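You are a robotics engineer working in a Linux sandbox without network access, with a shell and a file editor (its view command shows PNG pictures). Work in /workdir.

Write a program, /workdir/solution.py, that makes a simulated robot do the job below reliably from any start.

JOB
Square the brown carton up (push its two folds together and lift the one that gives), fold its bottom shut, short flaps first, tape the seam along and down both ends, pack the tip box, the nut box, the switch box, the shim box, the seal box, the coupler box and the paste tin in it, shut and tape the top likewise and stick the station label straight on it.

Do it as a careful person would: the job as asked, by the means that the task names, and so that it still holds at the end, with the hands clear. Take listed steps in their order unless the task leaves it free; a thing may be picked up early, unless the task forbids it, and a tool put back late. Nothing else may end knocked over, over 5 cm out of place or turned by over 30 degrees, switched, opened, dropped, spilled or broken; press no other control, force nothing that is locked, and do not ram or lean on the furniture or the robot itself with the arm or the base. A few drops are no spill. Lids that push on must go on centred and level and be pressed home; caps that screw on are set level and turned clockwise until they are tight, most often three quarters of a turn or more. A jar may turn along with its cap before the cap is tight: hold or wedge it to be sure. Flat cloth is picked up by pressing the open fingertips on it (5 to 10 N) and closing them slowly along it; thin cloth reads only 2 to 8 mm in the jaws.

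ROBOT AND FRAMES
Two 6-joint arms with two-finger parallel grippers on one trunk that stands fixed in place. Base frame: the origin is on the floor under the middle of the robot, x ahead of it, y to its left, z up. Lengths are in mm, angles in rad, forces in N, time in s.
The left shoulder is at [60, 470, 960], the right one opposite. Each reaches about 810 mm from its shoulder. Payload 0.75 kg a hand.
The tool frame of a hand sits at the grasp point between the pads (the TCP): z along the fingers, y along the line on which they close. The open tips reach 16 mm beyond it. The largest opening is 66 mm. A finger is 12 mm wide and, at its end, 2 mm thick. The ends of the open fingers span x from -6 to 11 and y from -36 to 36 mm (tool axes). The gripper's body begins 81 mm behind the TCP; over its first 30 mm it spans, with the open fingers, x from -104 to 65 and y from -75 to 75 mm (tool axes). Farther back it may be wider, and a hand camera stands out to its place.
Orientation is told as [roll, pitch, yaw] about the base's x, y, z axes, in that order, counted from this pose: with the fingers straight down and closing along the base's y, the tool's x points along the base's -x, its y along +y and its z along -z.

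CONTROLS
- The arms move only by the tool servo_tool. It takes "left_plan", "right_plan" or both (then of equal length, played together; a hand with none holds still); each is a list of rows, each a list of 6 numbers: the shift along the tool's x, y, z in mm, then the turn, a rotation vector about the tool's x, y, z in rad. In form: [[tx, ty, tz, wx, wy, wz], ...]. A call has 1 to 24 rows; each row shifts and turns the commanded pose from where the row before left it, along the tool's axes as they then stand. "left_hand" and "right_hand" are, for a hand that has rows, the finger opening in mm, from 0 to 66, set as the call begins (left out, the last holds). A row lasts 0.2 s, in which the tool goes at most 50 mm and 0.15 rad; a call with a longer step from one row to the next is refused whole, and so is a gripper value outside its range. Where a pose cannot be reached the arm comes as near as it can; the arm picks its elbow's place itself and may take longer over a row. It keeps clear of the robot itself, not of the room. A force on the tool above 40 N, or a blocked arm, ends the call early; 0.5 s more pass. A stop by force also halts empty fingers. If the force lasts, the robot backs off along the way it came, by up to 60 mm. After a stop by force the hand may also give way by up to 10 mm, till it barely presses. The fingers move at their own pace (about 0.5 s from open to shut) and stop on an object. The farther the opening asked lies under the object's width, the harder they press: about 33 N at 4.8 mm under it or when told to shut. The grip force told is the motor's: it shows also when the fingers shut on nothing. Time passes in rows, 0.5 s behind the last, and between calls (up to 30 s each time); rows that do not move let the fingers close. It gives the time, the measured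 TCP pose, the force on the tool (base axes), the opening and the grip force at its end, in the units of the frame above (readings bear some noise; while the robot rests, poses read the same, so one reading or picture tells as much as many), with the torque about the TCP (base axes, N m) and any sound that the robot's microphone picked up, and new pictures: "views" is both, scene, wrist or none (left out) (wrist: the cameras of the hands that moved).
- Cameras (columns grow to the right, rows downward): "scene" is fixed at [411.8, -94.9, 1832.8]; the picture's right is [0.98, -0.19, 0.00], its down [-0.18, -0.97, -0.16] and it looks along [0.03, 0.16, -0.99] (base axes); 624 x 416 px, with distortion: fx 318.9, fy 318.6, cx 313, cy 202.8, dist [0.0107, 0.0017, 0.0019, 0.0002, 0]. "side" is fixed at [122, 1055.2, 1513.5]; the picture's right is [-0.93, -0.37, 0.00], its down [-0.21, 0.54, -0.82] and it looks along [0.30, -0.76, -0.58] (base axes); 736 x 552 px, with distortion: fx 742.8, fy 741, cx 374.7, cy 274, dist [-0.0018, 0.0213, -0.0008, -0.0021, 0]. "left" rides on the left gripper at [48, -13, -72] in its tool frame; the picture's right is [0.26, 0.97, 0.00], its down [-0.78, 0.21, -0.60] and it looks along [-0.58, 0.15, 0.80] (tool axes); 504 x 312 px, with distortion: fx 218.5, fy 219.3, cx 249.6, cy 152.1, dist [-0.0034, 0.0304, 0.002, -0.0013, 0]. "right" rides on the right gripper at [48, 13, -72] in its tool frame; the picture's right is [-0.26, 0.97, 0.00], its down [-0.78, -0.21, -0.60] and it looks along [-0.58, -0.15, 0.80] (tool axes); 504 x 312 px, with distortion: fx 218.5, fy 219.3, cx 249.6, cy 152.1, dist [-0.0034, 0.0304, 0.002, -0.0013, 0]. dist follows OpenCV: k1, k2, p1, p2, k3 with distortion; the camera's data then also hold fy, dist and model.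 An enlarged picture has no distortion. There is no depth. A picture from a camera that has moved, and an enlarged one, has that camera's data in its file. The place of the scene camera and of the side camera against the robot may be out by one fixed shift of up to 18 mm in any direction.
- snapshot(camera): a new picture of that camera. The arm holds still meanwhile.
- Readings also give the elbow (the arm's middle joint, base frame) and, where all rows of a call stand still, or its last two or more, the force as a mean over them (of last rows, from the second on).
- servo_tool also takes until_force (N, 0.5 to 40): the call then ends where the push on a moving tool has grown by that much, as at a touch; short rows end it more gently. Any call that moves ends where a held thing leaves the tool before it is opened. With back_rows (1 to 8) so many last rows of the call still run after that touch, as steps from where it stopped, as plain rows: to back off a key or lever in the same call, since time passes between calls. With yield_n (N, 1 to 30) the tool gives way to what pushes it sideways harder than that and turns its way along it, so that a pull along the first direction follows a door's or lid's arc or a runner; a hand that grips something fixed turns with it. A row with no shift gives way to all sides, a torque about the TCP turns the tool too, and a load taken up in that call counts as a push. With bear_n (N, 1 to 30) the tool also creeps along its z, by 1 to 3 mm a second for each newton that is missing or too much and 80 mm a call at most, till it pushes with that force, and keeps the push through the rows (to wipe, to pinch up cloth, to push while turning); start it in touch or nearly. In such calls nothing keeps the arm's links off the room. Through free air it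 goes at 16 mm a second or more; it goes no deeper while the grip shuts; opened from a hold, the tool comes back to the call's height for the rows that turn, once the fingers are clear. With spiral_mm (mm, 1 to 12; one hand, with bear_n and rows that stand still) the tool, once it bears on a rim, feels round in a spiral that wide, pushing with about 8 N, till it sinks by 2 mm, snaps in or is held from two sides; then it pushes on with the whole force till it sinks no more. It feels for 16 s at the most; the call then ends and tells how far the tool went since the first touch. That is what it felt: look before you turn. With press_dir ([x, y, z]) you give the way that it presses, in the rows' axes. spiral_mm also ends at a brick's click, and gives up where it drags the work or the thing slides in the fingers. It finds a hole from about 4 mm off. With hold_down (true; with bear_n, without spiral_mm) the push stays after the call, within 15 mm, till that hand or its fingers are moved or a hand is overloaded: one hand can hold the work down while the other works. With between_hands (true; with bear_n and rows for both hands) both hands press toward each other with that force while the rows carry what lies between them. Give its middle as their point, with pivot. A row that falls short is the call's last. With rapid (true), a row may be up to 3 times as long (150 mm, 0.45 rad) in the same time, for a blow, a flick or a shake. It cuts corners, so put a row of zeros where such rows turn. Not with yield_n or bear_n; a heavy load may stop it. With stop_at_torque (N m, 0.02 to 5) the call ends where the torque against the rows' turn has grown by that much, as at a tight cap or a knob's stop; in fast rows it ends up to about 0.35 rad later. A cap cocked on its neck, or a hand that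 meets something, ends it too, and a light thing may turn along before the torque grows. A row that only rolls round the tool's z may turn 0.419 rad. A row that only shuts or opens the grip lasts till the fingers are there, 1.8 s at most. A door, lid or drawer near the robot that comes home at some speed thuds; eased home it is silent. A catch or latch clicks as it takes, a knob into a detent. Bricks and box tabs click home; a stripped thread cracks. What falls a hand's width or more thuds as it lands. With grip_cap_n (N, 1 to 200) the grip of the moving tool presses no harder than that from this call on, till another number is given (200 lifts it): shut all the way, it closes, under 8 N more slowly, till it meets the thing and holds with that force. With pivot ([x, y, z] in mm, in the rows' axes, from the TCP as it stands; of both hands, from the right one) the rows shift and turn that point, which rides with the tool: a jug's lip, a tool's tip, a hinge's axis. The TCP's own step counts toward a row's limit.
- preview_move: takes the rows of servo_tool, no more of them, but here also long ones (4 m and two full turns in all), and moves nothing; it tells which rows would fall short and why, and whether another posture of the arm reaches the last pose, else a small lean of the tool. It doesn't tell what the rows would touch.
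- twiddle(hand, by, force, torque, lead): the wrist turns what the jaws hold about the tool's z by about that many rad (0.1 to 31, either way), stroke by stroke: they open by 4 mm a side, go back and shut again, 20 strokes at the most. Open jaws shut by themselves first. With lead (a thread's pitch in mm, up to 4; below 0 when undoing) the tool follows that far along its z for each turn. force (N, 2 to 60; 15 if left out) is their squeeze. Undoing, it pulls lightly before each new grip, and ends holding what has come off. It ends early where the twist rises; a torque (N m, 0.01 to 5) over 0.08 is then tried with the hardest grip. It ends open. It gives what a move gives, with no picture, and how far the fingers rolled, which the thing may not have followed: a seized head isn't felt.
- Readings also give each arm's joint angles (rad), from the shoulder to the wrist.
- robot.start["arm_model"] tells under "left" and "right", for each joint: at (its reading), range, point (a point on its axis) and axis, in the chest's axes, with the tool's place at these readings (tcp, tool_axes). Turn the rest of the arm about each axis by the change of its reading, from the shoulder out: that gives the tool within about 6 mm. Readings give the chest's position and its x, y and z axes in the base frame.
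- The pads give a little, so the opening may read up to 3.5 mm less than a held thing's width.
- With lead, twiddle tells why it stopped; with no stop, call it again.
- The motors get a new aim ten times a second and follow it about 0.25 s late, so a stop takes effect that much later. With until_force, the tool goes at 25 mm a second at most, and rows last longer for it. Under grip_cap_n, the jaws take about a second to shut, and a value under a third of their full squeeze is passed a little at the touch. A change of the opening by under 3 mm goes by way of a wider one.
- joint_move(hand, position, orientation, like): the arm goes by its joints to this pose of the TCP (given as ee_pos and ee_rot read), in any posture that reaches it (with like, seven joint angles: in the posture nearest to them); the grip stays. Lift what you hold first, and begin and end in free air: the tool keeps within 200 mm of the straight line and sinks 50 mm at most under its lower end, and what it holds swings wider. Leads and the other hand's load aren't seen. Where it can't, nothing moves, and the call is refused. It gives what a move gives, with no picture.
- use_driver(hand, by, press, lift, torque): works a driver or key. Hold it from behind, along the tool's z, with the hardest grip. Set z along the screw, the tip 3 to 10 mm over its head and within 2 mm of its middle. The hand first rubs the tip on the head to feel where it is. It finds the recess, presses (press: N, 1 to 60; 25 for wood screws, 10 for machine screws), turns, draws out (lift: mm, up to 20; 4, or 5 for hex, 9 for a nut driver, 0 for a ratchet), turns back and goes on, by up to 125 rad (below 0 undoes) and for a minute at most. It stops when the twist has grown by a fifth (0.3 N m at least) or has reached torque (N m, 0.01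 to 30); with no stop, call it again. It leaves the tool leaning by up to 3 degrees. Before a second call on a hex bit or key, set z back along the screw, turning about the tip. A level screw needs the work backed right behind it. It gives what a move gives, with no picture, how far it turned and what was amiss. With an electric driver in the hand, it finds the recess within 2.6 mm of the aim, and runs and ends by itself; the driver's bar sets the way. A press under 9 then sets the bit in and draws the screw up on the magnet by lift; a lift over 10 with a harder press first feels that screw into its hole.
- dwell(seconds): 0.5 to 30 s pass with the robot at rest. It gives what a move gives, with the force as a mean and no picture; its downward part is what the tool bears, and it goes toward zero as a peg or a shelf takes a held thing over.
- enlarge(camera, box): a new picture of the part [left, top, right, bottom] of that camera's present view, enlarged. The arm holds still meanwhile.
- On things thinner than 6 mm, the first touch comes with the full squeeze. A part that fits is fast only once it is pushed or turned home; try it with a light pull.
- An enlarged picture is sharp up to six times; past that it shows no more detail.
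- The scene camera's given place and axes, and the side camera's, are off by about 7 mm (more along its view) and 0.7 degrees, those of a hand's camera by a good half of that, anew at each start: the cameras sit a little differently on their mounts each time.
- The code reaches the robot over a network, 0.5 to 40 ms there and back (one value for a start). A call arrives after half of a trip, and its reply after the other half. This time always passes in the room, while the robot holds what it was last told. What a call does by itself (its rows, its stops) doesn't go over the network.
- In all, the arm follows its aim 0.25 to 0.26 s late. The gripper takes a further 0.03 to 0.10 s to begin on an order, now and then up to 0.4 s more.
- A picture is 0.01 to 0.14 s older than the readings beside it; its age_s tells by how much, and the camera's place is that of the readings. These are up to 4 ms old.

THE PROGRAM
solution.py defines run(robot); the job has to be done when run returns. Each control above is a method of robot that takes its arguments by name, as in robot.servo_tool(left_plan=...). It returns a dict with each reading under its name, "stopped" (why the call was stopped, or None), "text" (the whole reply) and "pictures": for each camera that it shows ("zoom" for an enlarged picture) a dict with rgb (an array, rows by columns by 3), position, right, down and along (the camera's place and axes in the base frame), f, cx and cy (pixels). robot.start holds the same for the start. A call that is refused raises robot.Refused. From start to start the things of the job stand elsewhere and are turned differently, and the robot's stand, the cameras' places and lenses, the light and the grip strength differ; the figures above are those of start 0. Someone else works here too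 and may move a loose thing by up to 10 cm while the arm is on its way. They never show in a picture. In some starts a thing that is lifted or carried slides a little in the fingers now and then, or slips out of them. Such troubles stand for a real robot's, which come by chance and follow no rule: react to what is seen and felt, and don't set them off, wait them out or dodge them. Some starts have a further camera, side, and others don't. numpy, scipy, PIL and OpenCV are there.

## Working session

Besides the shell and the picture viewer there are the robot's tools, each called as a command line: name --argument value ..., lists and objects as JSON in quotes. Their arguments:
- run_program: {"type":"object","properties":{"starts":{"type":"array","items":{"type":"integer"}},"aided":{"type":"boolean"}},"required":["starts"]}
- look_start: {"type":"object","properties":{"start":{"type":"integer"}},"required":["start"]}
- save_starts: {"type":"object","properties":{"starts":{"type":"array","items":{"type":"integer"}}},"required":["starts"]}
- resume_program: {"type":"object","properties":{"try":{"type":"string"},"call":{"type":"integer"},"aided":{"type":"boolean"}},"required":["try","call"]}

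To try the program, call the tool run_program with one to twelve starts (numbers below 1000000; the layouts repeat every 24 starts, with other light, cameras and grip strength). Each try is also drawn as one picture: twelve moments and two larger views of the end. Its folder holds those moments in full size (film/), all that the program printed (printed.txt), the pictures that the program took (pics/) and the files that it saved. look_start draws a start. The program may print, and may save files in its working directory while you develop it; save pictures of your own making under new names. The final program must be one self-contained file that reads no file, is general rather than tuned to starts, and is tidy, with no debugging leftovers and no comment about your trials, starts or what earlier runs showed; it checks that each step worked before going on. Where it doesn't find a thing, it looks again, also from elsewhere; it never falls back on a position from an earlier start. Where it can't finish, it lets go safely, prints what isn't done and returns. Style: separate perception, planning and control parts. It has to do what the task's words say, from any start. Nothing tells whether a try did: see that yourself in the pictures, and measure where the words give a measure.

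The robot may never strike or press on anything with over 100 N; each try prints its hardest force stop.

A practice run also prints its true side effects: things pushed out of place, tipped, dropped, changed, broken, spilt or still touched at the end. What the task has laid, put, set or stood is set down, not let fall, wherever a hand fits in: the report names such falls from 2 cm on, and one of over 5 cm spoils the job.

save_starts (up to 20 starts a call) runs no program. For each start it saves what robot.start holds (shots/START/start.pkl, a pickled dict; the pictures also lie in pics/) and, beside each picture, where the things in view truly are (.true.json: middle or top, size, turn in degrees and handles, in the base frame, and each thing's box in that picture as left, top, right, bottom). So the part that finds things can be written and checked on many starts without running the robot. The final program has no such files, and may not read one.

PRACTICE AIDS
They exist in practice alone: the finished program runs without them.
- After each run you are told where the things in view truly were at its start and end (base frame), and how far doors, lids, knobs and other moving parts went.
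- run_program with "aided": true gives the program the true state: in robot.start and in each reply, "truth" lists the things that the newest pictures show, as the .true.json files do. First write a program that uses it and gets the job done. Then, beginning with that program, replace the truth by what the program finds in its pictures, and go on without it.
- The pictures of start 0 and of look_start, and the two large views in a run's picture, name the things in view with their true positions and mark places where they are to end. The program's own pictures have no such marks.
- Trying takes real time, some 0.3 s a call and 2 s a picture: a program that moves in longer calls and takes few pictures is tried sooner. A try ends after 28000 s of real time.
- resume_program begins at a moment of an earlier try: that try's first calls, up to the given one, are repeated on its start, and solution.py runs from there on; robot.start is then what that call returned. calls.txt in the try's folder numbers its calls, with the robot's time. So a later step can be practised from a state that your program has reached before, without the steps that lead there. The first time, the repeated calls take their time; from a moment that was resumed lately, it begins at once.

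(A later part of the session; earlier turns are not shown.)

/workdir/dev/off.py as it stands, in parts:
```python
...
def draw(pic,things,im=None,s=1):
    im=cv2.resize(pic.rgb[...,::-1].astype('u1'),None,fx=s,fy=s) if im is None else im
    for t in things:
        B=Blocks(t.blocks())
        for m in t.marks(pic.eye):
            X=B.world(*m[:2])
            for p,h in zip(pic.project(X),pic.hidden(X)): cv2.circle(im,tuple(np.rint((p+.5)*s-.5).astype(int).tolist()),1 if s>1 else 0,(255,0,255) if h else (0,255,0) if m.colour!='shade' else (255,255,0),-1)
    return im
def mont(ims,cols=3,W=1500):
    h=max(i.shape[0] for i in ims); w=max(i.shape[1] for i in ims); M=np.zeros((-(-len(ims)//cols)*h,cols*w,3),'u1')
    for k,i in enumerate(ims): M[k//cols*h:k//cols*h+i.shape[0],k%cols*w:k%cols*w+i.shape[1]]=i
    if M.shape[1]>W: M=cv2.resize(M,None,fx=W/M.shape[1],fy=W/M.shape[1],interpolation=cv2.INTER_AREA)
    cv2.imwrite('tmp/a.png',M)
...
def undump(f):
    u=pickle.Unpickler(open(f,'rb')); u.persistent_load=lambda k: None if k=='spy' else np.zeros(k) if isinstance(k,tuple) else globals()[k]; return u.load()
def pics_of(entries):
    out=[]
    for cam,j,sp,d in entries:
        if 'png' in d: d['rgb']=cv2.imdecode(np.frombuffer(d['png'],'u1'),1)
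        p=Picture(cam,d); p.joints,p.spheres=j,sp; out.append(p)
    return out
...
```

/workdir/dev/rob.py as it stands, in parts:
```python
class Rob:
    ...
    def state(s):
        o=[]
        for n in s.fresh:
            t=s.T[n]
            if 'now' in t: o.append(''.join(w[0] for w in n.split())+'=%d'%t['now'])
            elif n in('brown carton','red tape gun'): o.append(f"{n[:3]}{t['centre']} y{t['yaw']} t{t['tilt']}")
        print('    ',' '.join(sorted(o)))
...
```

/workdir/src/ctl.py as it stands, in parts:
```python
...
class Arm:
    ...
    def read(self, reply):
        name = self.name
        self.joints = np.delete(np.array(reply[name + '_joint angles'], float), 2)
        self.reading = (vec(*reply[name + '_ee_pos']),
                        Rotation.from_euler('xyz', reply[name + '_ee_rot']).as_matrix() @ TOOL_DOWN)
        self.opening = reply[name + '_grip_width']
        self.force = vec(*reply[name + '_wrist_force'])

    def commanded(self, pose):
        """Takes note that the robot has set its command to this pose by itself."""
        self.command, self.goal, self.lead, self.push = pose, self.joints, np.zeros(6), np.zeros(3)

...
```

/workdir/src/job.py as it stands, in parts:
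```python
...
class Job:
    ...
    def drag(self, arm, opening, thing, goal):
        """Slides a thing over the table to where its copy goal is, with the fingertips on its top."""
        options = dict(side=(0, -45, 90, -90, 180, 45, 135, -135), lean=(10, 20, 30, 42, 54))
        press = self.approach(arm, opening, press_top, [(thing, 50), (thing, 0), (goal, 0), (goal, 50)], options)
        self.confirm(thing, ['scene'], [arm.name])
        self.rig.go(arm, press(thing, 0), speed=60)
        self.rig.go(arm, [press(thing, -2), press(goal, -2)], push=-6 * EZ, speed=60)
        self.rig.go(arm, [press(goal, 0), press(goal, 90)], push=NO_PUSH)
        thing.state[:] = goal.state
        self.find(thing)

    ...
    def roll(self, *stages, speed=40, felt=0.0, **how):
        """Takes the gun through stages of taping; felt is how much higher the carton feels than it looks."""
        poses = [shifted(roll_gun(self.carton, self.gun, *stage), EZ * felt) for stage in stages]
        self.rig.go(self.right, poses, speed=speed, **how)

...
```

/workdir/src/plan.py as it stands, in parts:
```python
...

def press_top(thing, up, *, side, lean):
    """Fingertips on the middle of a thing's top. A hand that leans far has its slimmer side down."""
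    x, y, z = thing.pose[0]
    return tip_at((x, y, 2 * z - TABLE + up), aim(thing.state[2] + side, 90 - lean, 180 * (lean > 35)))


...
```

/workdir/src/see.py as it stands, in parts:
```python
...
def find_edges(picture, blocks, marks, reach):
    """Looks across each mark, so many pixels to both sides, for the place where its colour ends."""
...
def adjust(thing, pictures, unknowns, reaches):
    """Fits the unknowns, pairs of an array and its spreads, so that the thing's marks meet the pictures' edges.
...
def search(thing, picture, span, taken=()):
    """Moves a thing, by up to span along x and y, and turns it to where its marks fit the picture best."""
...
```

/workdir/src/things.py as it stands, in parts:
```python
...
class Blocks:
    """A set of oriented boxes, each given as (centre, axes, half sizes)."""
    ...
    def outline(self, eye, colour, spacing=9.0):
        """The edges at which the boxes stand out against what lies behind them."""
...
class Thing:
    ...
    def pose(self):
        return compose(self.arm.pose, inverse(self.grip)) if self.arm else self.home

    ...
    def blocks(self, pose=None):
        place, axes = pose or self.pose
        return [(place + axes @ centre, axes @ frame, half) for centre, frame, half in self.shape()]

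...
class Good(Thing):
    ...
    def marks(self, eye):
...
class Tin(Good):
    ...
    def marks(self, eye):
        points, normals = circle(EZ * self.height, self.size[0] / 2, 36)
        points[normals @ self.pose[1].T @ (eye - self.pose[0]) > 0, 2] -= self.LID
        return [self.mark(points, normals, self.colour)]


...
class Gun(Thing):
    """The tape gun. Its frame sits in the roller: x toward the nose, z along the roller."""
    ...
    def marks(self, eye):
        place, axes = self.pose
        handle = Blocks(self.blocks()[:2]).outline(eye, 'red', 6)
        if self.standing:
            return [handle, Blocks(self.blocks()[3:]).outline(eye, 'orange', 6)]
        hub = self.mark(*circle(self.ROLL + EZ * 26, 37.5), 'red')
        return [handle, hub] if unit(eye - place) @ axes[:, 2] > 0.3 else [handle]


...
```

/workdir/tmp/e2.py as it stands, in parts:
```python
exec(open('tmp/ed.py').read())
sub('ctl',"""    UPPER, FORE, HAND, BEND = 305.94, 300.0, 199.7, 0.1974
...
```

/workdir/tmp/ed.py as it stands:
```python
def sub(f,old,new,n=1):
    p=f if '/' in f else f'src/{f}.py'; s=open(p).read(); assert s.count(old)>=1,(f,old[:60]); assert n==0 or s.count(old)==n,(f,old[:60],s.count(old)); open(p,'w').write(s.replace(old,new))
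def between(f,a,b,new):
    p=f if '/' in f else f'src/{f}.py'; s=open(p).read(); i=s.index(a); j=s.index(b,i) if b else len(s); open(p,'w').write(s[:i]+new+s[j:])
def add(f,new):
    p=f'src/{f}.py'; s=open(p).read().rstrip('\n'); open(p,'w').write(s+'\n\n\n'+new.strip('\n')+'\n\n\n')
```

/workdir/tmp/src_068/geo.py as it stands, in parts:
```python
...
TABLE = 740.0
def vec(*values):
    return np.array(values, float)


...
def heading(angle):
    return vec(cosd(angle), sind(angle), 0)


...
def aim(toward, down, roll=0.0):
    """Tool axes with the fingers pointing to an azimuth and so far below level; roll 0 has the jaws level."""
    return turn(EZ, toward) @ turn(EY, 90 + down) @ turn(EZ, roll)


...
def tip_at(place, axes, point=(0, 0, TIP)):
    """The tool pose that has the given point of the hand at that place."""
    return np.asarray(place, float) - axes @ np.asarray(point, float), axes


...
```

run_program --starts '[0,11]' --aided true

```text
start 0: the program ran to its end; ended at 155 s after 131 calls; force stops 1, the hardest at 46 N; side effects: none; picture: runs/074_start0/film.png
truly, at the start (base frame, mm): brown carton middle [417.0, 128.0, 742.0], turned -85.0 degrees; tip box middle [384.0, 328.0, 756.0], turned -64.0 degrees; brown carton inside top [372.0, 125.0, 828.0], turned -85.0 degrees; nut box middle [384.0, 428.0, 758.0], turned -70.0 degrees; switch box middle [450.0, 334.0, 754.0], turned -89.0 degrees; shim box middle [479.0, 428.0, 751.0], turned -85.0 degrees; seal box middle [545.0, 310.0, 755.0], turned -95.0 degrees; coupler box middle [551.0, 404.0, 755.0], turned -109.0 degrees; paste tin middle [641.0, 255.0, 757.0], turned -64.0 degrees; station label middle [633.0, -436.0, 815.0], turned -86.0 degrees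; brown carton back bottom flap middle [337.0, -49.0, 752.0], turned to 0.0 degrees (shut 90.0, open 0.0); brown carton front bottom flap middle [323.0, 120.0, 742.0], turned to 0.0 degrees (shut 90.0, open 0.0); brown carton left bottom flap middle [324.0, 156.0, 749.0], turned to 0.0 degrees (shut 90.0, open 0.0); brown carton back wall middle [431.0, -41.0, 752.0], turned to 178.0 degrees (shut 90.0, open 0.0); brown carton left wall middle [414.0, 163.0, 749.0], turned to 2.0 degrees (shut 90.0, open 0.0); brown carton back top flap middle [524.0, -33.0, 752.0], turned to 0.0 degrees (shut 90.0, open 0.0)
truly, at the end (base frame, mm): brown carton middle [417.0, 128.0, 742.0], turned -85.0 degrees; tip box middle [384.0, 328.0, 756.0], turned -64.0 degrees; brown carton inside top [372.0, 125.0, 828.0], turned -85.0 degrees; nut box middle [384.0, 428.0, 758.0], turned -70.0 degrees; switch box middle [450.0, 334.0, 754.0], turned -89.0 degrees; shim box middle [479.0, 428.0, 751.0], turned -85.0 degrees; seal box middle [545.0, 310.0, 755.0], turned -95.0 degrees; coupler box middle [551.0, 404.0, 755.0], turned -109.0 degrees; paste tin middle [711.0, 230.0, 757.0], turned -63.0 degrees; station label middle [633.0, -436.0, 815.0], turned -86.0 degrees; brown carton left top flap middle [503.0, 171.0, 749.0], turned to 0.0 degrees (shut 90.0, open 0.0); brown carton front top flap middle [510.0, 136.0, 742.0], turned to 0.0 degrees (shut 90.0, open 0.0); leaflet middle [953.0, 56.0, 873.0], turned -87.0 degrees; brown carton left wall middle [414.0, 163.0, 749.0], turned to 2.0 degrees (shut 90.0, open 0.0); brown carton back top flap middle [524.0, -33.0, 752.0], turned to 0.0 degrees (shut 90.0, open 0.0); clipboard middle [988.0, 460.0, 749.0], turned -96.0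 degrees
truly, parts that move: brown carton back bottom flap turns from 90 (shut) to 0 (open) degrees: 0 at the start, 0 to 0 on the way, 0 at the end; brown carton front bottom flap turns from 90 (shut) to 0 (open) degrees: 0 at the start, 0 to 0 on the way, 0 at the end; brown carton left bottom flap turns from 90 (shut) to 0 (open) degrees: 0 at the start, 0 to 0 on the way, 0 at the end; brown carton back wall turns from 90 (shut) to 0 (open) degrees: 178 at the start, 178 to 178 on the way, 178 at the end; brown carton left wall turns from 90 (shut) to 0 (open) degrees: 2 at the start, 2 to 2 on the way, 2 at the end; brown carton back top flap turns from 90 (shut) to 0 (open) degrees: 0 at the start, 0 to 0 on the way, 0 at the end; brown carton left top flap turns from 90 (shut) to 0 (open) degrees: 0 at the start, 0 to 0 on the way, 0 at the end; brown carton front top flap turns from 90 (shut) to 0 (open) degrees: 0 at the start, 0 to 0 on the way, 0 at the end
GUNFAIL Failed('a move ended early (stopped in row 3 (right hand): the force on the tool passed its limit at 46 N (the readings are from after the stop); the commanded pose is now the measured one)')
paste tin [641.0, 255.0, 757.0] -64.0 0
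paste tin [701.0, 232.0, 757.0] -65.0 0
paste tin [709.0, 229.0, 757.0] -64.0 0
paste tin [711.0, 231.0, 827.0] -63.0 0
OK t=155 real=264

start 11: the program ran to its end; ended at 166 s after 146 calls; force stops 0; side effects: none; picture: runs/074_start11/film.png
truly, at the start (base frame, mm): brown carton middle [446.0, 122.0, 742.0], turned -78.0 degrees; tip box middle [372.0, 305.0, 756.0], turned -83.0 degrees; brown carton inside top [402.0, 113.0, 828.0], turned -78.0 degrees; nut box middle [379.0, 447.0, 758.0], turned -86.0 degrees; switch box middle [501.0, 313.0, 754.0], turned -90.0 degrees; shim box middle [448.0, 405.0, 751.0], turned -98.0 degrees; seal box middle [577.0, 336.0, 755.0], turned -81.0 degrees; coupler box middle [614.0, 422.0, 755.0], turned -87.0 degrees; paste tin middle [660.0, 265.0, 757.0], turned -76.0 degrees; station label middle [421.0, -459.0, 815.0], turned -103.0 degrees; brown carton back bottom flap middle [388.0, -64.0, 752.0], turned to 0.0 degrees (shut 90.0, open 0.0); brown carton front bottom flap middle [354.0, 103.0, 742.0], turned to 0.0 degrees (shut 90.0, open 0.0); brown carton left bottom flap middle [351.0, 138.0, 749.0], turned to 0.0 degrees (shut 90.0, open 0.0); brown carton back wall middle [480.0, -45.0, 752.0], turned to 178.0 degrees (shut 90.0, open 0.0); brown carton left wall middle [439.0, 156.0, 749.0], turned to 2.0 degrees (shut 90.0, open 0.0); brown carton back top flap middle [572.0, -26.0, 752.0], turned to 0.0 degrees (shut 90.0, open 0.0)
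truly, at the end (base frame, mm): brown carton middle [446.0, 122.0, 742.0], turned -78.0 degrees; tip box middle [372.0, 305.0, 756.0], turned -83.0 degrees; brown carton inside top [402.0, 113.0, 828.0], turned -78.0 degrees; nut box middle [379.0, 447.0, 758.0], turned -86.0 degrees; switch box middle [501.0, 313.0, 754.0], turned -90.0 degrees; shim box middle [448.0, 405.0, 751.0], turned -98.0 degrees; seal box middle [577.0, 336.0, 755.0], turned -81.0 degrees; coupler box middle [614.0, 422.0, 755.0], turned -87.0 degrees; paste tin middle [708.0, 251.0, 757.0], turned -79.0 degrees; station label middle [421.0, -459.0, 815.0], turned -103.0 degrees; brown carton left top flap middle [527.0, 174.0, 749.0], turned to 0.0 degrees (shut 90.0, open 0.0); brown carton front top flap middle [538.0, 141.0, 742.0], turned to 0.0 degrees (shut 90.0, open 0.0); leaflet middle [872.0, 50.0, 873.0], turned -107.0 degrees; brown carton left wall middle [439.0, 156.0, 749.0], turned to 2.0 degrees (shut 90.0, open 0.0); brown carton back top flap middle [572.0, -26.0, 752.0], turned to 0.0 degrees (shut 90.0, open 0.0); label feeder middle [446.0, -465.0, 777.0], turned -103.0 degrees
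truly, parts that move: brown carton back bottom flap turns from 90 (shut) to 0 (open) degrees: 0 at the start, 0 to 0 on the way, 0 at the end; brown carton front bottom flap turns from 90 (shut) to 0 (open) degrees: 0 at the start, 0 to 0 on the way, 0 at the end; brown carton left bottom flap turns from 90 (shut) to 0 (open) degrees: 0 at the start, 0 to 0 on the way, 0 at the end; brown carton back wall turns from 90 (shut) to 0 (open) degrees: 178 at the start, 178 to 178 on the way, 178 at the end; brown carton left wall turns from 90 (shut) to 0 (open) degrees: 2 at the start, 2 to 2 on the way, 2 at the end; brown carton back top flap turns from 90 (shut) to 0 (open) degrees: 0 at the start, 0 to 0 on the way, 0 at the end; brown carton left top flap turns from 90 (shut) to 0 (open) degrees: 0 at the start, 0 to 0 on the way, 0 at the end; brown carton front top flap turns from 90 (shut) to 0 (open) degrees: 0 at the start, 0 to 0 on the way, 0 at the end
GUNFAIL Failed('a move ended early (stopped in row 15 (right hand): the arm was blocked (hand on something outside); the commanded pose is now the measured one)')
paste tin [660.0, 265.0, 757.0] -76.0 0
paste tin [697.0, 252.0, 757.0] -76.0 0
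While drag: the paste tin was out of sight
paste tin [705.0, 251.0, 757.0] -79.0 0
paste tin [706.0, 250.0, 829.0] -79.0 0
OK t=166 real=291
```

```bash
cd /workdir && for s in 0 11; do sed -n "/plan right.*'P'/,\$p" runs/074_start$s/dev.txt | grep -v "roller\|^ \|Traceb" | sed 's/ C \[.*//' | cut -c1-190 | head -36; echo; done; sed -n '/^def hand_spheres/,$p' src/things.py
```

```text
[86 94s] plan right 0.87 ('P', {'dx': 0, 'dy': -40, 'yaw': 15}, array([ 0. ,  0.2,  2. , -1.5, -0.3, -1.9])) 0.1s slack 0.39 q2@21/22 step 0.25 room (10, 3, 'sph31@[ 572. -463.  833.]')
[87 97s]   glide right [ 0.4  0.5  2.  -2.3  0.3 -0.7] [ 0.   0.1  2.  -1.5 -0.3 -1.9] [-0.  0.  0. -0.  0.  0.]
[88 99s]   glide right [ 0.   0.1  2.  -1.5 -0.3 -1.9] [ 0.   0.2  2.  -1.5 -0.3 -1.9] [-0.  0.  0.  0. -0. -0.]
[90 109s]   mv r [ 601. -417.  843.] give [12. -3. 36.] F [-9.  0. 15.] g22
[91 110s]   !! ['stopped in row 3 (right hand): the force on the tool passed its limit at 46 N (the readings are from after the stop); the commanded pose is now the measured one']
[91 110s]   mv r [ 605. -418.  860.] give [0. 0. 0.] F [ 2. -1.  0.] g52
[91] PRINT GUNFAIL Failed('a move ended early (stopped in row 3 (right hand): the force on the tool passed its limit at 46 N (the readings are from after the stop); the commanded pose is now
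<run_path>.Failed: a move ended early (stopped in row 3 (right hand): the force on the tool passed its limit at 46 N (the readings are from after the stop); the commanded pose is now the mea

[92] PRINT paste tin [641.0, 255.0, 757.0] -64.0 0
[92 110s] pair DRAG paste tin [ 59.  -21.7   0. ]
[92 110s] plan left 0.78 ('press_top', {'side': 0, 'lean': 42}, array([ 0.5,  0.7,  1.5, -0.9,  0.4, -2. ])) 0.1s slack 0.23 q2@7/11 step 0.15 room (12, 2, 'sph12@[667. 253. 793.]')
[93 111s]   mv l [ 340.  554. 1069.] give [-0.  0. -0.] F [-3. -0. -3.] g14
[95 113s] see paste tin True 1.00 21 [638.8 257.6   0. ] ERR [-2.2  2.6  0. ]
[96 115s]   mv l [641. 257. 777.] give [ 2. -1.  3.] F [-8.  3.  8.] g14
[97 117s]   mv l [699. 234. 778.] give [ 1. -1.  6.] F [-11.   6.  10.] g14
[98 119s]   mv l [698. 234. 862.] give [-0. -1. -2.] F [ 2. -0. -6.] g14
[99 119s] see paste tin False 0.50 1 [698.3 235.4   0. ] ERR [-2.7  3.4  0. ]
[103 126s] see paste tin True 1.00 36 [699.2 234.    0. ] ERR [-1.8  2.   0. ]
[104] PRINT paste tin [701.0, 232.0, 757.0] -65.0 0
[104 126s] pair DRAG paste tin [ 46.  -15.8   0. ]
[104 126s] plan left 0.13 ('press_top', {'side': 0, 'lean': 54}, array([ 0.5,  0.9,  1.3, -1.3,  0.4, -1.6])) 0.0s slack 0.06 q2@6/10 step 0.25 room (2, 1, 'sph45@[540. 222. 767.]')
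[106 128s] see paste tin True 1.00 24 [699.5 234.6   0. ] ERR [-1.5  2.6  0. ]
[107 130s]   mv l [701. 234. 778.] give [ 2. -1.  4.] F [-9.  4.  8.] g14
[108 132s]   mv l [747. 221. 775.] give [2. 2. 3.] F [-10.   6.  11.] g14
[109 134s]   mv l [746. 219. 864.] give [ 1.  1. -0.] F [ 2. -1. -6.] g14
[111 134s] see paste tin False 0.00 0 [745.2 218.2   0. ] ERR [ 36.2 -10.8   0. ]
[113 136s] see paste tin True 1.00 36 [707.2 231.9   0. ] ERR [-1.8  2.9  0. ]
[114] PRINT paste tin [709.0, 229.0, 757.0] -64.0 0
[114 136s] plan left 0.24 ('pick_good', {'spin': 150}, array([ 0.3,  0.9,  1. ,  0.1,  0.7, -0.3])) 0.0s slack 0.07 q2@4/8 step 0.12 room (36, 1, 'sph13@[666. 206. 783.]')
[114 136s] plan left 0.24 ('pick_good', {'spin': 150}, array([ 0.3,  0.9,  1. ,  0.1,  0.7, -0.3])) 0.0s slack 0.07 q2@4/8 step 0.12 room (36, 1, 'sph13@[666. 206. 783.]')
[115 138s]   mv l [ 344.  555. 1068.] give [-0.  0. -2.] F [-2. -2. -0.] g66 C 0
[117 140s] see paste tin True 1.00 36 [712.2 233.3   0. ] ERR [3.2 4.3 0. ]
[118 142s]   mv l [713. 235. 755.] give [ 1.  1. -1.] F [-19.   7.   3.] g66
[119 143s]   mv l [713. 234. 754.] give [ 0.  1. -2.] F [-16.   6.   4.] g49
[120 145s]   mv l [713. 233. 825.] give [ 1. -0. -1.] F [ 1. -1. -6.] g49

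[86 92s] plan right 0.54 ('P', {'dx': 0, 'dy': 40, 'yaw': 30}, array([ 0. ,  0.3,  2. , -1.8, -0.7, -1.9])) 0.2s slack 0.19 q5@15/22 step 0.18 room (6, 3, 'sph46@[ 520. -472.  808.]')
[87 94s]   glide right [ 0.5  0.4  2.2 -2.7  0.4 -0.3] [ 0.5  0.2  2.2 -2.7  0.4 -0.3] [-0.  0. -0. -0. -0.  0.]
[88 96s]   glide right [ 0.5  0.2  2.2 -2.7  0.4 -0.3] [ 0.2  0.2  2.1 -2.2 -0.2 -1.1] [ 0.  0.  0. -0.  0.  0.]
[89 99s]   glide right [ 0.2  0.2  2.1 -2.2 -0.1 -1.1] [ 0.   0.3  2.  -1.8 -0.7 -1.9] [ 0.  0. -0. -0.  0.  0.]
[91 109s]   mv r [ 563. -358.  821.] give [-2.  0. -3.] F [-10.   1.   1.] g22
[92 110s]   mv r [ 565. -359.  823.] give [ 1. -0.  0.] F [-5.  2.  3.] g66
[93 114s]   !! ['stopped in row 15 (right hand): the arm was blocked (hand on something outside); the commanded pose is now the measured one']
[93 114s]   mv r [ 563. -351.  805.] give [0. 0. 0.] F [-12.   2.   4.] g66
[93] PRINT GUNFAIL Failed('a move ended early (stopped in row 15 (right hand): the arm was blocked (hand on something outside); the commanded pose is now the measured one)')
<run_path>.Failed: a move ended early (stopped in row 15 (right hand): the arm was blocked (hand on something outside); the commanded pose is now the measured one)

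[94] PRINT paste tin [660.0, 265.0, 757.0] -76.0 0
[94 114s] pair DRAG paste tin [ 36.5 -12.9   0. ]
[94 114s] plan left 0.79 ('press_top', {'side': 0, 'lean': 42}, array([ 0.4,  0.8,  1.3, -0.7,  0.5, -2.1])) 0.1s slack 0.23 q2@6/10 step 0.14 room (12, 2, 'sph12@[670. 261. 793.]')
[95 115s]   mv l [ 355.  558. 1079.] give [-0.  0.  0.] F [-1.  1.  0.] g14
[98 117s] see paste tin False 1.00 3 [664.6 256.2   0. ] ERR [ 4.6 -8.8  0. ]
[99 117s] see paste tin True 0.89 17 [666.2 257.1   0. ] ERR [ 6.2 -7.9  0. ]
[100 119s]   mv l [669. 256. 778.] give [ 3. -1.  4.] F [-5.  3.  5.] g14
[101 120s]   mv l [703. 243. 779.] give [2. 0. 7.] F [-11.   5.  11.] g14
[102 122s]   mv l [703. 243. 865.] give [1. 0. 1.] F [ 2. -1. -5.] g14
[104 122s] see paste tin False 0.00 0 [701.1 243.3   0. ] ERR [ 4.1 -8.7  0. ]
[108 130s] see paste tin True 1.00 36 [700.4 242.5   0. ] ERR [ 3.4 -9.5  0. ]
[109] PRINT paste tin [697.0, 252.0, 757.0] -76.0 0
[109 130s] pair DRAG paste tin [ 47.8 -15.8   0. ]
[109 130s] plan left 0.17 ('press_top', {'side': 0, 'lean': 54}, array([ 0.4,  0.9,  1.3, -1.3,  0.4, -1.6])) 0.0s slack 0.06 q2@7/11 step 0.18 room (2, 1, 'sph45@[541. 230. 767.]')
[111 132s] see paste tin False 0.22 2 [700.4 242.5   0. ] ERR [ 3.4 -9.5  0. ]
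[112 132s] see paste tin False 1.00 5 [700.4 242.5   0. ] ERR [ 3.4 -9.5  0. ]
[113 132s] see paste tin False 0.12 1 [700.4 242.5   0. ] ERR [ 3.4 -9.5  0. ]
[115 134s] see paste tin True 0.97 35 [700.2 242.6   0. ] ERR [ 3.2 -9.4  0. ]
[115] PRINT While drag: the paste tin was out of sight
[116 135s]   mv l [ 357.  559. 1078.] give [ 0.  0. -2.] F [-0. -1.  1.] g14 C 0
[117 136s]   mv r [ 344. -564. 1070.] give [-1.  0. -3.] F [-3.  0. -2.] g66 C 0
[118 136s] see carton True 0.93 137 [464.6  33.  101.    2.   90.    0.    0.    0.    0. ] ERR None
[118 136s] pair DRAG paste tin [ 48.1 -15.9   0. ]
[118 136s] plan left 0.17 ('press_top', {'side': 0, 'lean': 54}, array([ 0.4,  0.9,  1.3, -1.3,  0.4, -1.6])) 0.0s slack 0.06 q2@7/11 step 0.18 room (2, 1, 'sph45@[541. 231. 767.]')
[120 140s] see paste tin False 0.12 1 [700.2 242.6   0. ] ERR [ 3.2 -9.4  0. ]

def hand_spheres(sign, opening):
    """Spheres that cover a hand: rows of x, y, z in the tool's frame and the radius, the fingertips first."""
    rows = []
    for depth in (2, 11, 22, 35, 50, 67, 85):
        radius = min(1.0 + 0.18 * depth, 10.5)
        rows += [(x, side * (opening / 2 + 0.085 * depth + radius), TIP - depth, radius)
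                 for side in (-1, 1) for x in (radius - 5.5 - 0.34 * depth, 5.5 + 0.22 * depth - radius)]
    rows += [(x, y, -91, 12) for x in (-29, 14) for y in np.linspace(-65, 65, 7)]
    rows += [(x, y, z, 17) for x, z in ((-77, -120), (-99, -109), (-95, -124)) for y in (-12, 12)]
    rows += [(51, 13 * sign, -82, 15), (-10, 0, -118, 31), (-45, 0, -130, 22), (0, 0, -160, 34), (0, 0, -200, 38)]
    return np.array(rows)


FINGERTIPS = 12     # so many of a hand's spheres may touch what it works on


def arm_spheres(arm, joints, opening=None):
    """Centres and radii of the spheres that cover what an arm holds, its hand and its links."""
    elbow, wrist, place, axes = arm.chain(joints + arm.zero)[:4]
    hand = np.vstack([arm.cargo, hand_spheres(arm.sign, round(arm.opening if opening is None else opening))])
    links = np.vstack([np.linspace(wrist, elbow, 8)[1:], np.linspace(elbow, arm.shoulder, 6)[1:-1]])
    return np.vstack([place + hand[:, :3] @ axes.T, links]) + arm.base, np.append(hand[:, 3], [36] * 6 + [48] * 5)
```

```bash
cd /workdir && python3 - <<'E'
exec(open('tmp/ed.py').read())
sub('plan','''def press_top(thing, up, *, side, lean):
    """Fingertips on the middle of a thing's top. A hand that leans far has its slimmer side down."""
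    x, y, z = thing.pose[0]
    return tip_at((x, y, 2 * z - TABLE + up), aim(thing.state[2] + side, 90 - lean, 180 * (lean > 35)))
''','''def press_top(thing, up, *, side, lean, roll):
    """Fingertips on the middle of a thing's top."""
    x, y, z = thing.pose[0]
    return tip_at((x, y, 2 * z - TABLE + up), aim(thing.state[2] + side, 90 - lean, roll))
''')
sub('job',', lean=(10, 20, 30, 42, 54))',', lean=(10, 20, 30, 45), roll=(0, 180))')
E
./mk last=24 retry runs/072_start27:23
```

```text
runs/072_start27 call 614
```

resume_program --try "072_start27" --call 614 --aided true

```text
start 27: the program ran to its end; ended at 1233 s after 135 calls; force stops 0; side effects: none; picture: runs/075_start27/film.png
truly, at the start (base frame, mm): brown carton middle [423.0, 117.0, 742.0], turned -82.0 degrees; tip box middle [386.0, 309.0, 756.0], turned -97.0 degrees; brown carton inside top [379.0, 111.0, 828.0], turned -82.0 degrees; nut box middle [398.0, 410.0, 758.0], turned -94.0 degrees; switch box middle [475.0, 322.0, 754.0], turned -90.0 degrees; shim box middle [487.0, 419.0, 751.0], turned -65.0 degrees; seal box middle [559.0, 327.0, 755.0], turned -112.0 degrees; coupler box middle [583.0, 424.0, 755.0], turned -78.0 degrees; paste tin middle [654.0, 222.0, 757.0], turned -94.0 degrees; station label middle [404.0, -458.0, 815.0], turned -101.0 degrees; brown carton front bottom flap middle [330.0, 105.0, 742.0], turned to 0.0 degrees (shut 90.0, open 0.0); brown carton back bottom flap middle [353.0, -64.0, 752.0], turned to 0.0 degrees (shut 90.0, open 0.0); brown carton left bottom flap middle [329.0, 140.0, 749.0], turned to 0.0 degrees (shut 90.0, open 0.0); brown carton back wall middle [446.0, -51.0, 752.0], turned to 178.0 degrees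 (shut 90.0, open 0.0); brown carton left wall middle [418.0, 152.0, 749.0], turned to 2.0 degrees (shut 90.0, open 0.0); brown carton front top flap middle [516.0, 130.0, 742.0], turned to 0.0 degrees (shut 90.0, open 0.0)
truly, at the end (base frame, mm): brown carton middle [489.0, -2.0, 792.0], turned -34.0 degrees; tip box middle [404.0, 8.0, 763.0], turned 147.0 degrees; nut box middle [368.0, -44.0, 765.0], turned -35.0 degrees; switch box middle [414.0, -113.0, 759.0], turned 146.0 degrees; shim box middle [475.0, -27.0, 754.0], turned 147.0 degrees; seal box middle [482.0, -154.0, 762.0], turned -33.0 degrees; coupler box middle [445.0, -70.0, 760.0], turned 147.0 degrees; paste tin middle [514.0, -97.0, 764.0], turned -97.0 degrees; station label middle [404.0, -458.0, 815.0], turned -101.0 degrees; label feeder middle [429.0, -463.0, 777.0], turned -101.0 degrees; red tape gun middle [612.0, -312.0, 786.0], turned 17.0 degrees; brown carton right wall middle [543.0, -144.0, 792.0], turned to 88.4 degrees (shut 90.0, open 0.0); brown carton right top flap middle [507.0, -121.0, 839.0], turned to 90.0 degrees (shut 90.0, open 0.0); brown carton back wall middle [395.0, -148.0, 792.0], turned to 91.6 degrees (shut 90.0, open 0.0); brown carton back top flap middle [419.0, -113.0, 843.0], turned to 90.1 degrees (shut 90.0, open 0.0)
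truly, parts that move: brown carton front bottom flap turns from 90 (shut) to 0 (open) degrees: 0 at the start, 0 to 90.3 on the way, 90 at the end; brown carton back bottom flap turns from 90 (shut) to 0 (open) degrees: 0 at the start, 0 to 90.3 on the way, 90 at the end; brown carton left bottom flap turns from 90 (shut) to 0 (open) degrees: 0 at the start, 0 to 122.1 on the way, 89.8 at the end; brown carton back wall turns from 90 (shut) to 0 (open) degrees: 178 at the start, 45 to 178 on the way, 91.6 at the end; brown carton left wall turns from 90 (shut) to 0 (open) degrees: 2 at the start, 2 to 135 on the way, 88.4 at the end; brown carton front top flap turns from 90 (shut) to 0 (open) degrees: 0 at the start, 0 to 90.3 on the way, 90.3 at the end; brown carton left top flap turns from 90 (shut) to 0 (open) degrees: 0 at the start, 0 to 124 on the way, 90 at the end; brown carton back top flap turns from 90 (shut) to 0 (open) degrees: 0 at the start, 0 to 90.3 on the way, 90.1 at the end
While putting the tape gun back: a move ended early (stopped in row 15 (right hand): the held thing left the tool; the commanded pose is now the measured one)
While putting the tape gun back: a move ended early (stopped in row 1 (right hand): the held thing left the tool; the commanded pose is now the measured one)
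While putting the tape gun back: the tape gun is not to be seen
While putting the tape gun back: the tape gun is not to be seen
While putting the tape gun back: the tape gun is not to be seen
While putting the tape gun back: the tape gun is not to be seen
While putting the tape gun back: the tape gun is not to be seen
FAIL 23 putting the tape gun back AttributeError("'Gun' object has no attribute 'standing'") line ['attempt:1527', 'return_gun:2005', 'check_gun:2028'] call 745
```

```bash
cd /workdir && grep "see tape\|  mv r" runs/075_start27/dev.txt | sed 's/ C \[.*//' | cut -c1-150 | awk 'NR<14 || /True/'; cat > tmp/g.py <<'E'
exec(open('dev/off.py').read())
np.set_printoptions(precision=2,suppress=True,linewidth=200)
ims=[]
for f in sorted(glob.glob('runs/075_start27/see*.pkl')):
    before,a,k,tr,en=undump(f)
    if before.name!='tape gun': continue
    g=Gun(); g.standing=True; g.state[:]=*(vec(612,-312,0)+heading(17)*147)[:2],17
    p=pics_of(en)[0]; r=adjust(g,[p],[(g.state,g.spreads)],g.REACHES); print(f,p.camera.name,r,g.state,[(len(e.parts),e.tried) for e in [find_edges(p,Blocks(g.blocks()),m,3) for m in g.marks(p.eye)]])
    ims.append(draw(p,[g],s=2))
    if len(ims)==3: break
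mont(ims,3,1800)
E
python3 tmp/g.py
```

```text
[617 1011s]   mv r [ 475. -311. 1021.] give [-4. -2. -4.] F [10.  3. -3.] g22
[622 1021s]   mv r [ 584. -292.  836.] give [-0. -0. -0.] F [ 1.  1. -2.] g0
[623 1023s]   mv r [ 584. -292.  837.] give [ 0. -0.  0.] F [-2. -1. -2.] g14
[627 1028s] see tape gun False 0.39 53 [ 761.5 -304.8    6.7] ERR [ -1.9  16.1 -10.3]
[629 1032s] see tape gun False 0.42 39 [ 761.5 -304.8    6.7] ERR [ -1.9  16.1 -10.3]
[632 1036s] see tape gun False 0.28 21 [ 761.5 -304.8    6.7] ERR [ -1.9  16.1 -10.3]
[634 1043s] see tape gun False 0.47 49 [ 761.5 -304.8    6.7] ERR [ -1.9  16.1 -10.3]
[638 1046s] see tape gun False 0.39 41 [ 761.5 -304.8    6.7] ERR [ -1.9  16.1 -10.3]
[642 1054s] see tape gun False 0.22 30 [ 761.5 -304.8    6.7] ERR [ -1.9  16.1 -10.3]
[644 1058s]   mv r [ 421. -263.  942.] give [-1.  1. -2.] F [-1. -1.  1.] g14
[648 1064s] see tape gun False 0.40 54 [ 761.5 -304.8    6.7] ERR [ -1.9  16.1 -10.3]
[650 1068s] see tape gun False 0.45 41 [ 761.5 -304.8    6.7] ERR [ -1.9  16.1 -10.3]
[653 1072s] see tape gun False 0.31 23 [ 761.5 -304.8    6.7] ERR [ -1.9  16.1 -10.3]
[717 1184s] see tape gun True 0.47 49 [ 768.3 -292.6   20.9] ERR [ 4.9 28.3  3.9]
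[745 1232s] see tape gun True 0.65 52 [ 768.5 -289.5   21.5] ERR [ 5.1 31.4  4.5]
runs/075_start27/see627.pkl scene (np.float64(0.3897058823529412), np.int64(53)) [ 760.28 -265.92   17.1 ] [(52, np.int64(56)), (2, np.int64(80))]
runs/075_start27/see629.pkl right (np.float64(0.4111111111111111), np.int64(37)) [ 759.13 -265.92   17.56] [(39, np.int64(39)), (2, np.int64(53))]
runs/075_start27/see632.pkl right (np.float64(0.4594594594594595), np.int64(34)) [ 757.93 -262.85   17.54] [(29, np.int64(29)), (5, np.int64(45))]
```

View /workdir/tmp/a.png

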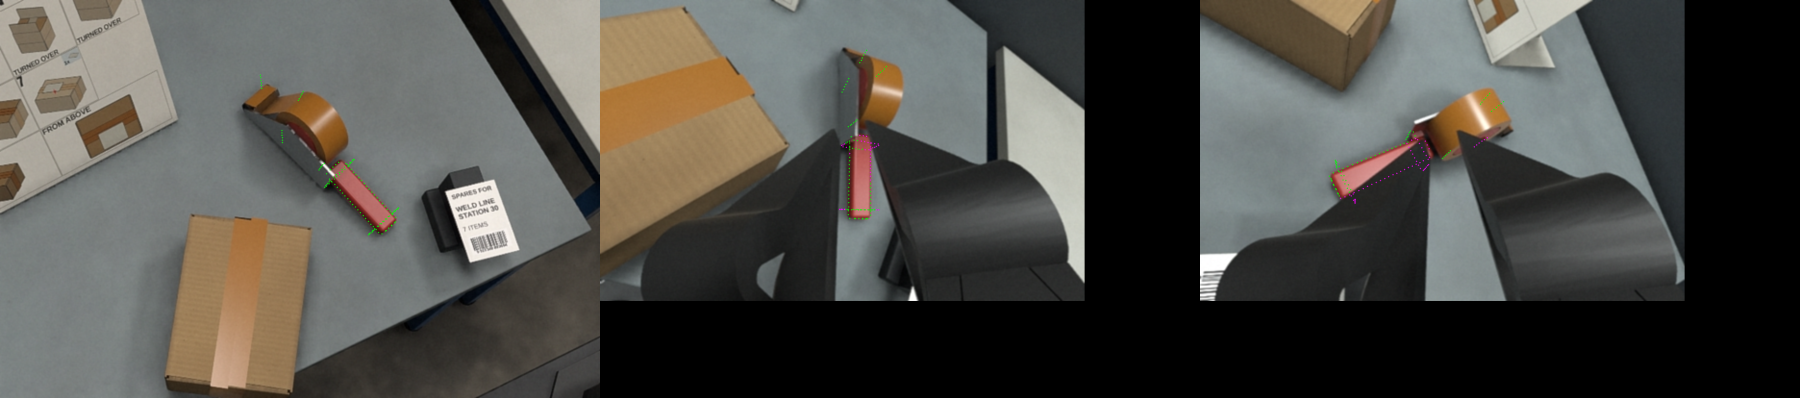

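```bash
cd /workdir && python3 - <<'E'
exec(open('tmp/ed.py').read())
sub('things',"""            return [handle, Blocks(self.blocks()[3:]).outline(eye, 'orange', 6)]
""","""            roll = Blocks(self.blocks()[3:]).outline(eye, 'orange', 9)
            return [handle, roll._replace(parts=roll.parts + 3)]
""")
E
cat >> tmp/g.py <<'E'
def trial(f):
    before,a,k,tr,en=undump(f)
    if before.name!='tape gun' or en[0][0].name!='scene': return
    p=pics_of(en)[0]; out=[]
    for st in (False,True):
        g=Gun(); g.standing=st; g.state[:]=before.state; search(g,p,110); out.append('%.2f %d'%adjust(g,[p],[(g.state,g.spreads)],g.REACHES))
    print(f[5:],out); return 1
trial('runs/075_start27/see627.pkl')
for d in sorted(glob.glob('runs/067_start*')):
    for f in sorted(glob.glob(d+'/see*.pkl')):
        if trial(f): break
E
python3 tmp/g.py
```

```text
runs/075_start27/see627.pkl scene (np.float64(0.719626168224299), np.int64(77)) [ 758.9  -262.93   17.82] [(51, np.int64(55)), (25, np.int64(52))]
runs/075_start27/see629.pkl right (np.float64(0.7195121951219512), np.int64(59)) [ 760.95 -268.43   16.9 ] [(39, np.int64(40)), (21, np.int64(42))]
runs/075_start27/see632.pkl right (np.float64(0.8676470588235294), np.int64(59)) [ 761.08 -269.79   15.84] [(27, np.int64(27)), (35, np.int64(42))]
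075_start27/see627.pkl ['0.41 30', '0.72 77']
067_start28/see007.pkl ['0.99 71', '0.19 21']
067_start72/see007.pkl ['0.95 77', '0.38 43']
067_start73/see007.pkl ['0.99 72', '0.47 50']
067_start74/see006.pkl ['0.99 72', '0.53 57']
067_start75/see007.pkl ['0.62 45', '0.35 37']
067_start76/see007.pkl ['0.58 42', '0.09 10']
067_start77/see007.pkl ['0.98 88', '0.40 44']
067_start78/see007.pkl ['0.99 72', '0.34 34']
067_start79/see007.pkl ['0.99 71', '0.45 49']
067_start81/see007.pkl ['0.99 72', '0.31 31']
067_start82/see007.pkl ['0.96 71', '0.51 57']
067_start83/see007.pkl ['0.93 68', '0.34 36']
```

```bash
cd /workdir && echo "Gun.standing=False" > dev/h6.py; ./mk retry h6.py runs/072_start27:23
```

```text
runs/072_start27 call 614
```

resume_program --try "072_start27" --call 614 --aided true

```text
start 27: the program ran to its end; ended at 1101 s after 61 calls; force stops 0; side effects: none; picture: runs/076_start27/film.png
truly, at the start (base frame, mm): brown carton middle [423.0, 117.0, 742.0], turned -82.0 degrees; tip box middle [386.0, 309.0, 756.0], turned -97.0 degrees; brown carton inside top [379.0, 111.0, 828.0], turned -82.0 degrees; nut box middle [398.0, 410.0, 758.0], turned -94.0 degrees; switch box middle [475.0, 322.0, 754.0], turned -90.0 degrees; shim box middle [487.0, 419.0, 751.0], turned -65.0 degrees; seal box middle [559.0, 327.0, 755.0], turned -112.0 degrees; coupler box middle [583.0, 424.0, 755.0], turned -78.0 degrees; paste tin middle [654.0, 222.0, 757.0], turned -94.0 degrees; station label middle [404.0, -458.0, 815.0], turned -101.0 degrees; brown carton front bottom flap middle [330.0, 105.0, 742.0], turned to 0.0 degrees (shut 90.0, open 0.0); brown carton back bottom flap middle [353.0, -64.0, 752.0], turned to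 0.0 degrees (shut 90.0, open 0.0); brown carton left bottom flap middle [329.0, 140.0, 749.0], turned to 0.0 degrees (shut 90.0, open 0.0); brown carton back wall middle [446.0, -51.0, 752.0], turned to 178.0 degrees (shut 90.0, open 0.0); brown carton left wall middle [418.0, 152.0, 749.0], turned to 2.0 degrees (shut 90.0, open 0.0); brown carton front top flap middle [516.0, 130.0, 742.0], turned to 0.0 degrees (shut 90.0, open 0.0)
truly, at the end (base frame, mm): brown carton middle [489.0, -2.0, 792.0], turned -34.0 degrees; station label middle [427.0, -112.0, 845.0], turned 57.0 degrees; label feeder middle [429.0, -463.0, 777.0], turned -101.0 degrees
truly, parts that move: brown carton front bottom flap turns from 90 (shut) to 0 (open) degrees: 0 at the start, 0 to 0 on the way, 0 at the end; brown carton back bottom flap turns from 90 (shut) to 0 (open) degrees: 0 at the start, 0 to 0 on the way, 0 at the end; brown carton left bottom flap turns from 90 (shut) to 0 (open) degrees: 0 at the start, 0 to 0 on the way, 0 at the end; brown carton back wall turns from 90 (shut) to 0 (open) degrees: 178 at the start, 91.6 to 178 on the way, 91.6 at the end; brown carton left wall turns from 90 (shut) to 0 (open) degrees: 2 at the start, 2 to 88.4 on the way, 88.4 at the end; brown carton front top flap turns from 90 (shut) to 0 (open) degrees: 0 at the start, 0 to 90.3 on the way, 90.2 at the end; brown carton right top flap turns from 90 (shut) to 0 (open) degrees: 90 at the start, 90 to 90 on the way, 90 at the end; brown carton right wall turns from 90 (shut) to 0 (open) degrees: 88.4 at the start, 88.4 to 88.4 on the way, 88.4 at the end
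OK t=1101 real=180
```

```bash
cd /workdir && cat > dev/h6.py <<'E'
Gun.standing=False
def upgrade(job):
    R=job.right
    job.rig.robot.dwell(seconds=0.5)
    for a in (job.left,R): a.commanded(a.reading)
    job.gun.state[:]=job.gun_place.state
E
./mk retry h6.py runs/072_start27:23; sed -n '616,624p' runs/075_start27/calls.txt; grep -n '!!' runs/075_start27/dev.txt | cut -c1-100
```

```text
runs/072_start27 call 614
616 1007.9 s servo_tool
617 1011.2 s servo_tool
618 1015.0 s servo_tool
619 1019.2 s servo_tool
620 1019.9 s servo_tool
621 1020.6 s servo_tool
622 1021.4 s servo_tool
623 1022.7 s servo_tool
624 1022.8 s enlarge
6:[619 1019s]   !! ['stopped in row 15 (right hand): the held thing left the tool; the commanded pos
9:[620 1020s]   !! ['stopped in row 1 (right hand): the held thing left the tool; the commanded pose
```

resume_program --try "075_start27" --call 621 --aided true

```text
start 27: the program ran to its end; ended at 1105 s after 61 calls; force stops 0; side effects: none; picture: runs/077_start27/film.png
truly, at the start (base frame, mm): brown carton middle [423.0, 117.0, 742.0], turned -82.0 degrees; tip box middle [386.0, 309.0, 756.0], turned -97.0 degrees; brown carton inside top [379.0, 111.0, 828.0], turned -82.0 degrees; nut box middle [398.0, 410.0, 758.0], turned -94.0 degrees; switch box middle [475.0, 322.0, 754.0], turned -90.0 degrees; shim box middle [487.0, 419.0, 751.0], turned -65.0 degrees; seal box middle [559.0, 327.0, 755.0], turned -112.0 degrees; coupler box middle [583.0, 424.0, 755.0], turned -78.0 degrees; paste tin middle [654.0, 222.0, 757.0], turned -94.0 degrees; station label middle [404.0, -458.0, 815.0], turned -101.0 degrees; brown carton front bottom flap middle [330.0, 105.0, 742.0], turned to 0.0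 degrees (shut 90.0, open 0.0); brown carton back bottom flap middle [353.0, -64.0, 752.0], turned to 0.0 degrees (shut 90.0, open 0.0); brown carton left bottom flap middle [329.0, 140.0, 749.0], turned to 0.0 degrees (shut 90.0, open 0.0); brown carton back wall middle [446.0, -51.0, 752.0], turned to 178.0 degrees (shut 90.0, open 0.0); brown carton left wall middle [418.0, 152.0, 749.0], turned to 2.0 degrees (shut 90.0, open 0.0); brown carton front top flap middle [516.0, 130.0, 742.0], turned to 0.0 degrees (shut 90.0, open 0.0)
truly, at the end (base frame, mm): brown carton middle [489.0, -2.0, 792.0], turned -34.0 degrees; station label middle [425.0, -111.0, 845.0], turned 57.0 degrees; label feeder middle [428.0, -463.0, 777.0], turned -101.0 degrees
truly, parts that move: brown carton front bottom flap turns from 90 (shut) to 0 (open) degrees: 0 at the start, 0 to 0 on the way, 0 at the end; brown carton back bottom flap turns from 90 (shut) to 0 (open) degrees: 0 at the start, 0 to 0 on the way, 0 at the end; brown carton left bottom flap turns from 90 (shut) to 0 (open) degrees: 0 at the start, 0 to 0 on the way, 0 at the end; brown carton back wall turns from 90 (shut) to 0 (open) degrees: 178 at the start, 91.6 to 178 on the way, 91.6 at the end; brown carton left wall turns from 90 (shut) to 0 (open) degrees: 2 at the start, 2 to 88.4 on the way, 88.4 at the end; brown carton front top flap turns from 90 (shut) to 0 (open) degrees: 0 at the start, 0 to 90.3 on the way, 90.2 at the end; brown carton right top flap turns from 90 (shut) to 0 (open) degrees: 90 at the start, 90 to 90 on the way, 90 at the end; brown carton right wall turns from 90 (shut) to 0 (open) degrees: 88.4 at the start, 88.4 to 88.4 on the way, 88.4 at the end
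OK t=1105 real=149
```

```bash
cd /workdir && echo "Gun.standing=False" > dev/h6.py; ./mk retry last=24 h6.py runs/072_start27:23
```

```text
runs/072_start27 call 614
```

resume_program --try "072_start27" --call 613 --aided true

```text
start 27: the program ran to its end; ended at 1257 s after 164 calls; force stops 0; side effects: none; picture: runs/078_start27/film.png
truly, at the start (base frame, mm): brown carton middle [423.0, 117.0, 742.0], turned -82.0 degrees; tip box middle [386.0, 309.0, 756.0], turned -97.0 degrees; brown carton inside top [379.0, 111.0, 828.0], turned -82.0 degrees; nut box middle [398.0, 410.0, 758.0], turned -94.0 degrees; switch box middle [475.0, 322.0, 754.0], turned -90.0 degrees; shim box middle [487.0, 419.0, 751.0], turned -65.0 degrees; seal box middle [559.0, 327.0, 755.0], turned -112.0 degrees; coupler box middle [583.0, 424.0, 755.0], turned -78.0 degrees; paste tin middle [654.0, 222.0, 757.0], turned -94.0 degrees; station label middle [404.0, -458.0, 815.0], turned -101.0 degrees; brown carton front bottom flap middle [330.0, 105.0, 742.0], turned to 0.0 degrees (shut 90.0, open 0.0); brown carton back bottom flap middle [353.0, -64.0, 752.0], turned to 0.0 degrees (shut 90.0, open 0.0); brown carton left bottom flap middle [329.0, 140.0, 749.0], turned to 0.0 degrees (shut 90.0, open 0.0); brown carton back wall middle [446.0, -51.0, 752.0], turned to 178.0 degrees (shut 90.0, open 0.0); brown carton left wall middle [418.0, 152.0, 749.0], turned to 2.0 degrees (shut 90.0, open 0.0); brown carton front top flap middle [516.0, 130.0, 742.0], turned to 0.0 degrees (shut 90.0, open 0.0)
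truly, at the end (base frame, mm): brown carton middle [473.0, 9.0, 792.0], turned -36.0 degrees; tip box middle [388.0, 22.0, 763.0], turned 145.0 degrees; nut box middle [351.0, -29.0, 765.0], turned -36.0 degrees; switch box middle [395.0, -100.0, 759.0], turned 145.0 degrees; shim box middle [459.0, -16.0, 754.0], turned 145.0 degrees; seal box middle [462.0, -143.0, 762.0], turned -35.0 degrees; coupler box middle [427.0, -57.0, 760.0], turned 145.0 degrees; paste tin middle [495.0, -86.0, 764.0], turned -99.0 degrees; station label middle [404.0, -458.0, 815.0], turned -101.0 degrees; brown carton back top flap middle [400.0, -99.0, 843.0], turned to 90.1 degrees (shut 90.0, open 0.0); brown carton back wall middle [375.0, -134.0, 792.0], turned to 91.6 degrees (shut 90.0, open 0.0); brown carton left top flap middle [361.0, -16.0, 839.0], turned to 90.0 degrees (shut 90.0, open 0.0); brown carton right top flap middle [487.0, -110.0, 839.0], turned to 90.0 degrees (shut 90.0, open 0.0); brown carton front top flap middle [448.0, -26.0, 843.0], turned to 90.3 degrees (shut 90.0, open 0.0); brown carton back bottom flap middle [400.0, -99.0, 742.0], turned to 90.0 degrees (shut 90.0, open 0.0); brown carton left wall middle [325.0, 9.0, 792.0], turned to 88.4 degrees (shut 90.0, open 0.0)
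truly, parts that move: brown carton front bottom flap turns from 90 (shut) to 0 (open) degrees: 0 at the start, 0 to 90.3 on the way, 90 at the end; brown carton back bottom flap turns from 90 (shut) to 0 (open) degrees: 0 at the start, 0 to 90.3 on the way, 90 at the end; brown carton left bottom flap turns from 90 (shut) to 0 (open) degrees: 0 at the start, 0 to 122.1 on the way, 89.8 at the end; brown carton back wall turns from 90 (shut) to 0 (open) degrees: 178 at the start, 45 to 178 on the way, 91.6 at the end; brown carton left wall turns from 90 (shut) to 0 (open) degrees: 2 at the start, 2 to 135 on the way, 88.4 at the end; brown carton front top flap turns from 90 (shut) to 0 (open) degrees: 0 at the start, 0 to 90.3 on the way, 90.3 at the end; brown carton left top flap turns from 90 (shut) to 0 (open) degrees: 0 at the start, 0 to 124 on the way, 90 at the end; brown carton back top flap turns from 90 (shut) to 0 (open) degrees: 0 at the start, 0 to 90.3 on the way, 90.1 at the end
While putting the tape gun back: the right hand has lost what it held
While putting the tape gun back: a move ended early (stopped in row 1 (right hand): the held thing left the tool; the commanded pose is now the measured one)
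While putting the tape gun back: the tape gun does not lie flat
While putting the tape gun back: the tape gun does not lie flat
While putting the tape gun back: the tape gun does not lie flat
While putting the tape gun back: the tape gun does not lie flat
While putting the tape gun back: the tape gun is not to be seen
While putting the tape gun back: the tape gun is not to be seen
FAIL 23 putting the tape gun back Failed('putting the tape gun back') line ['attempt:1531'] call 774
```

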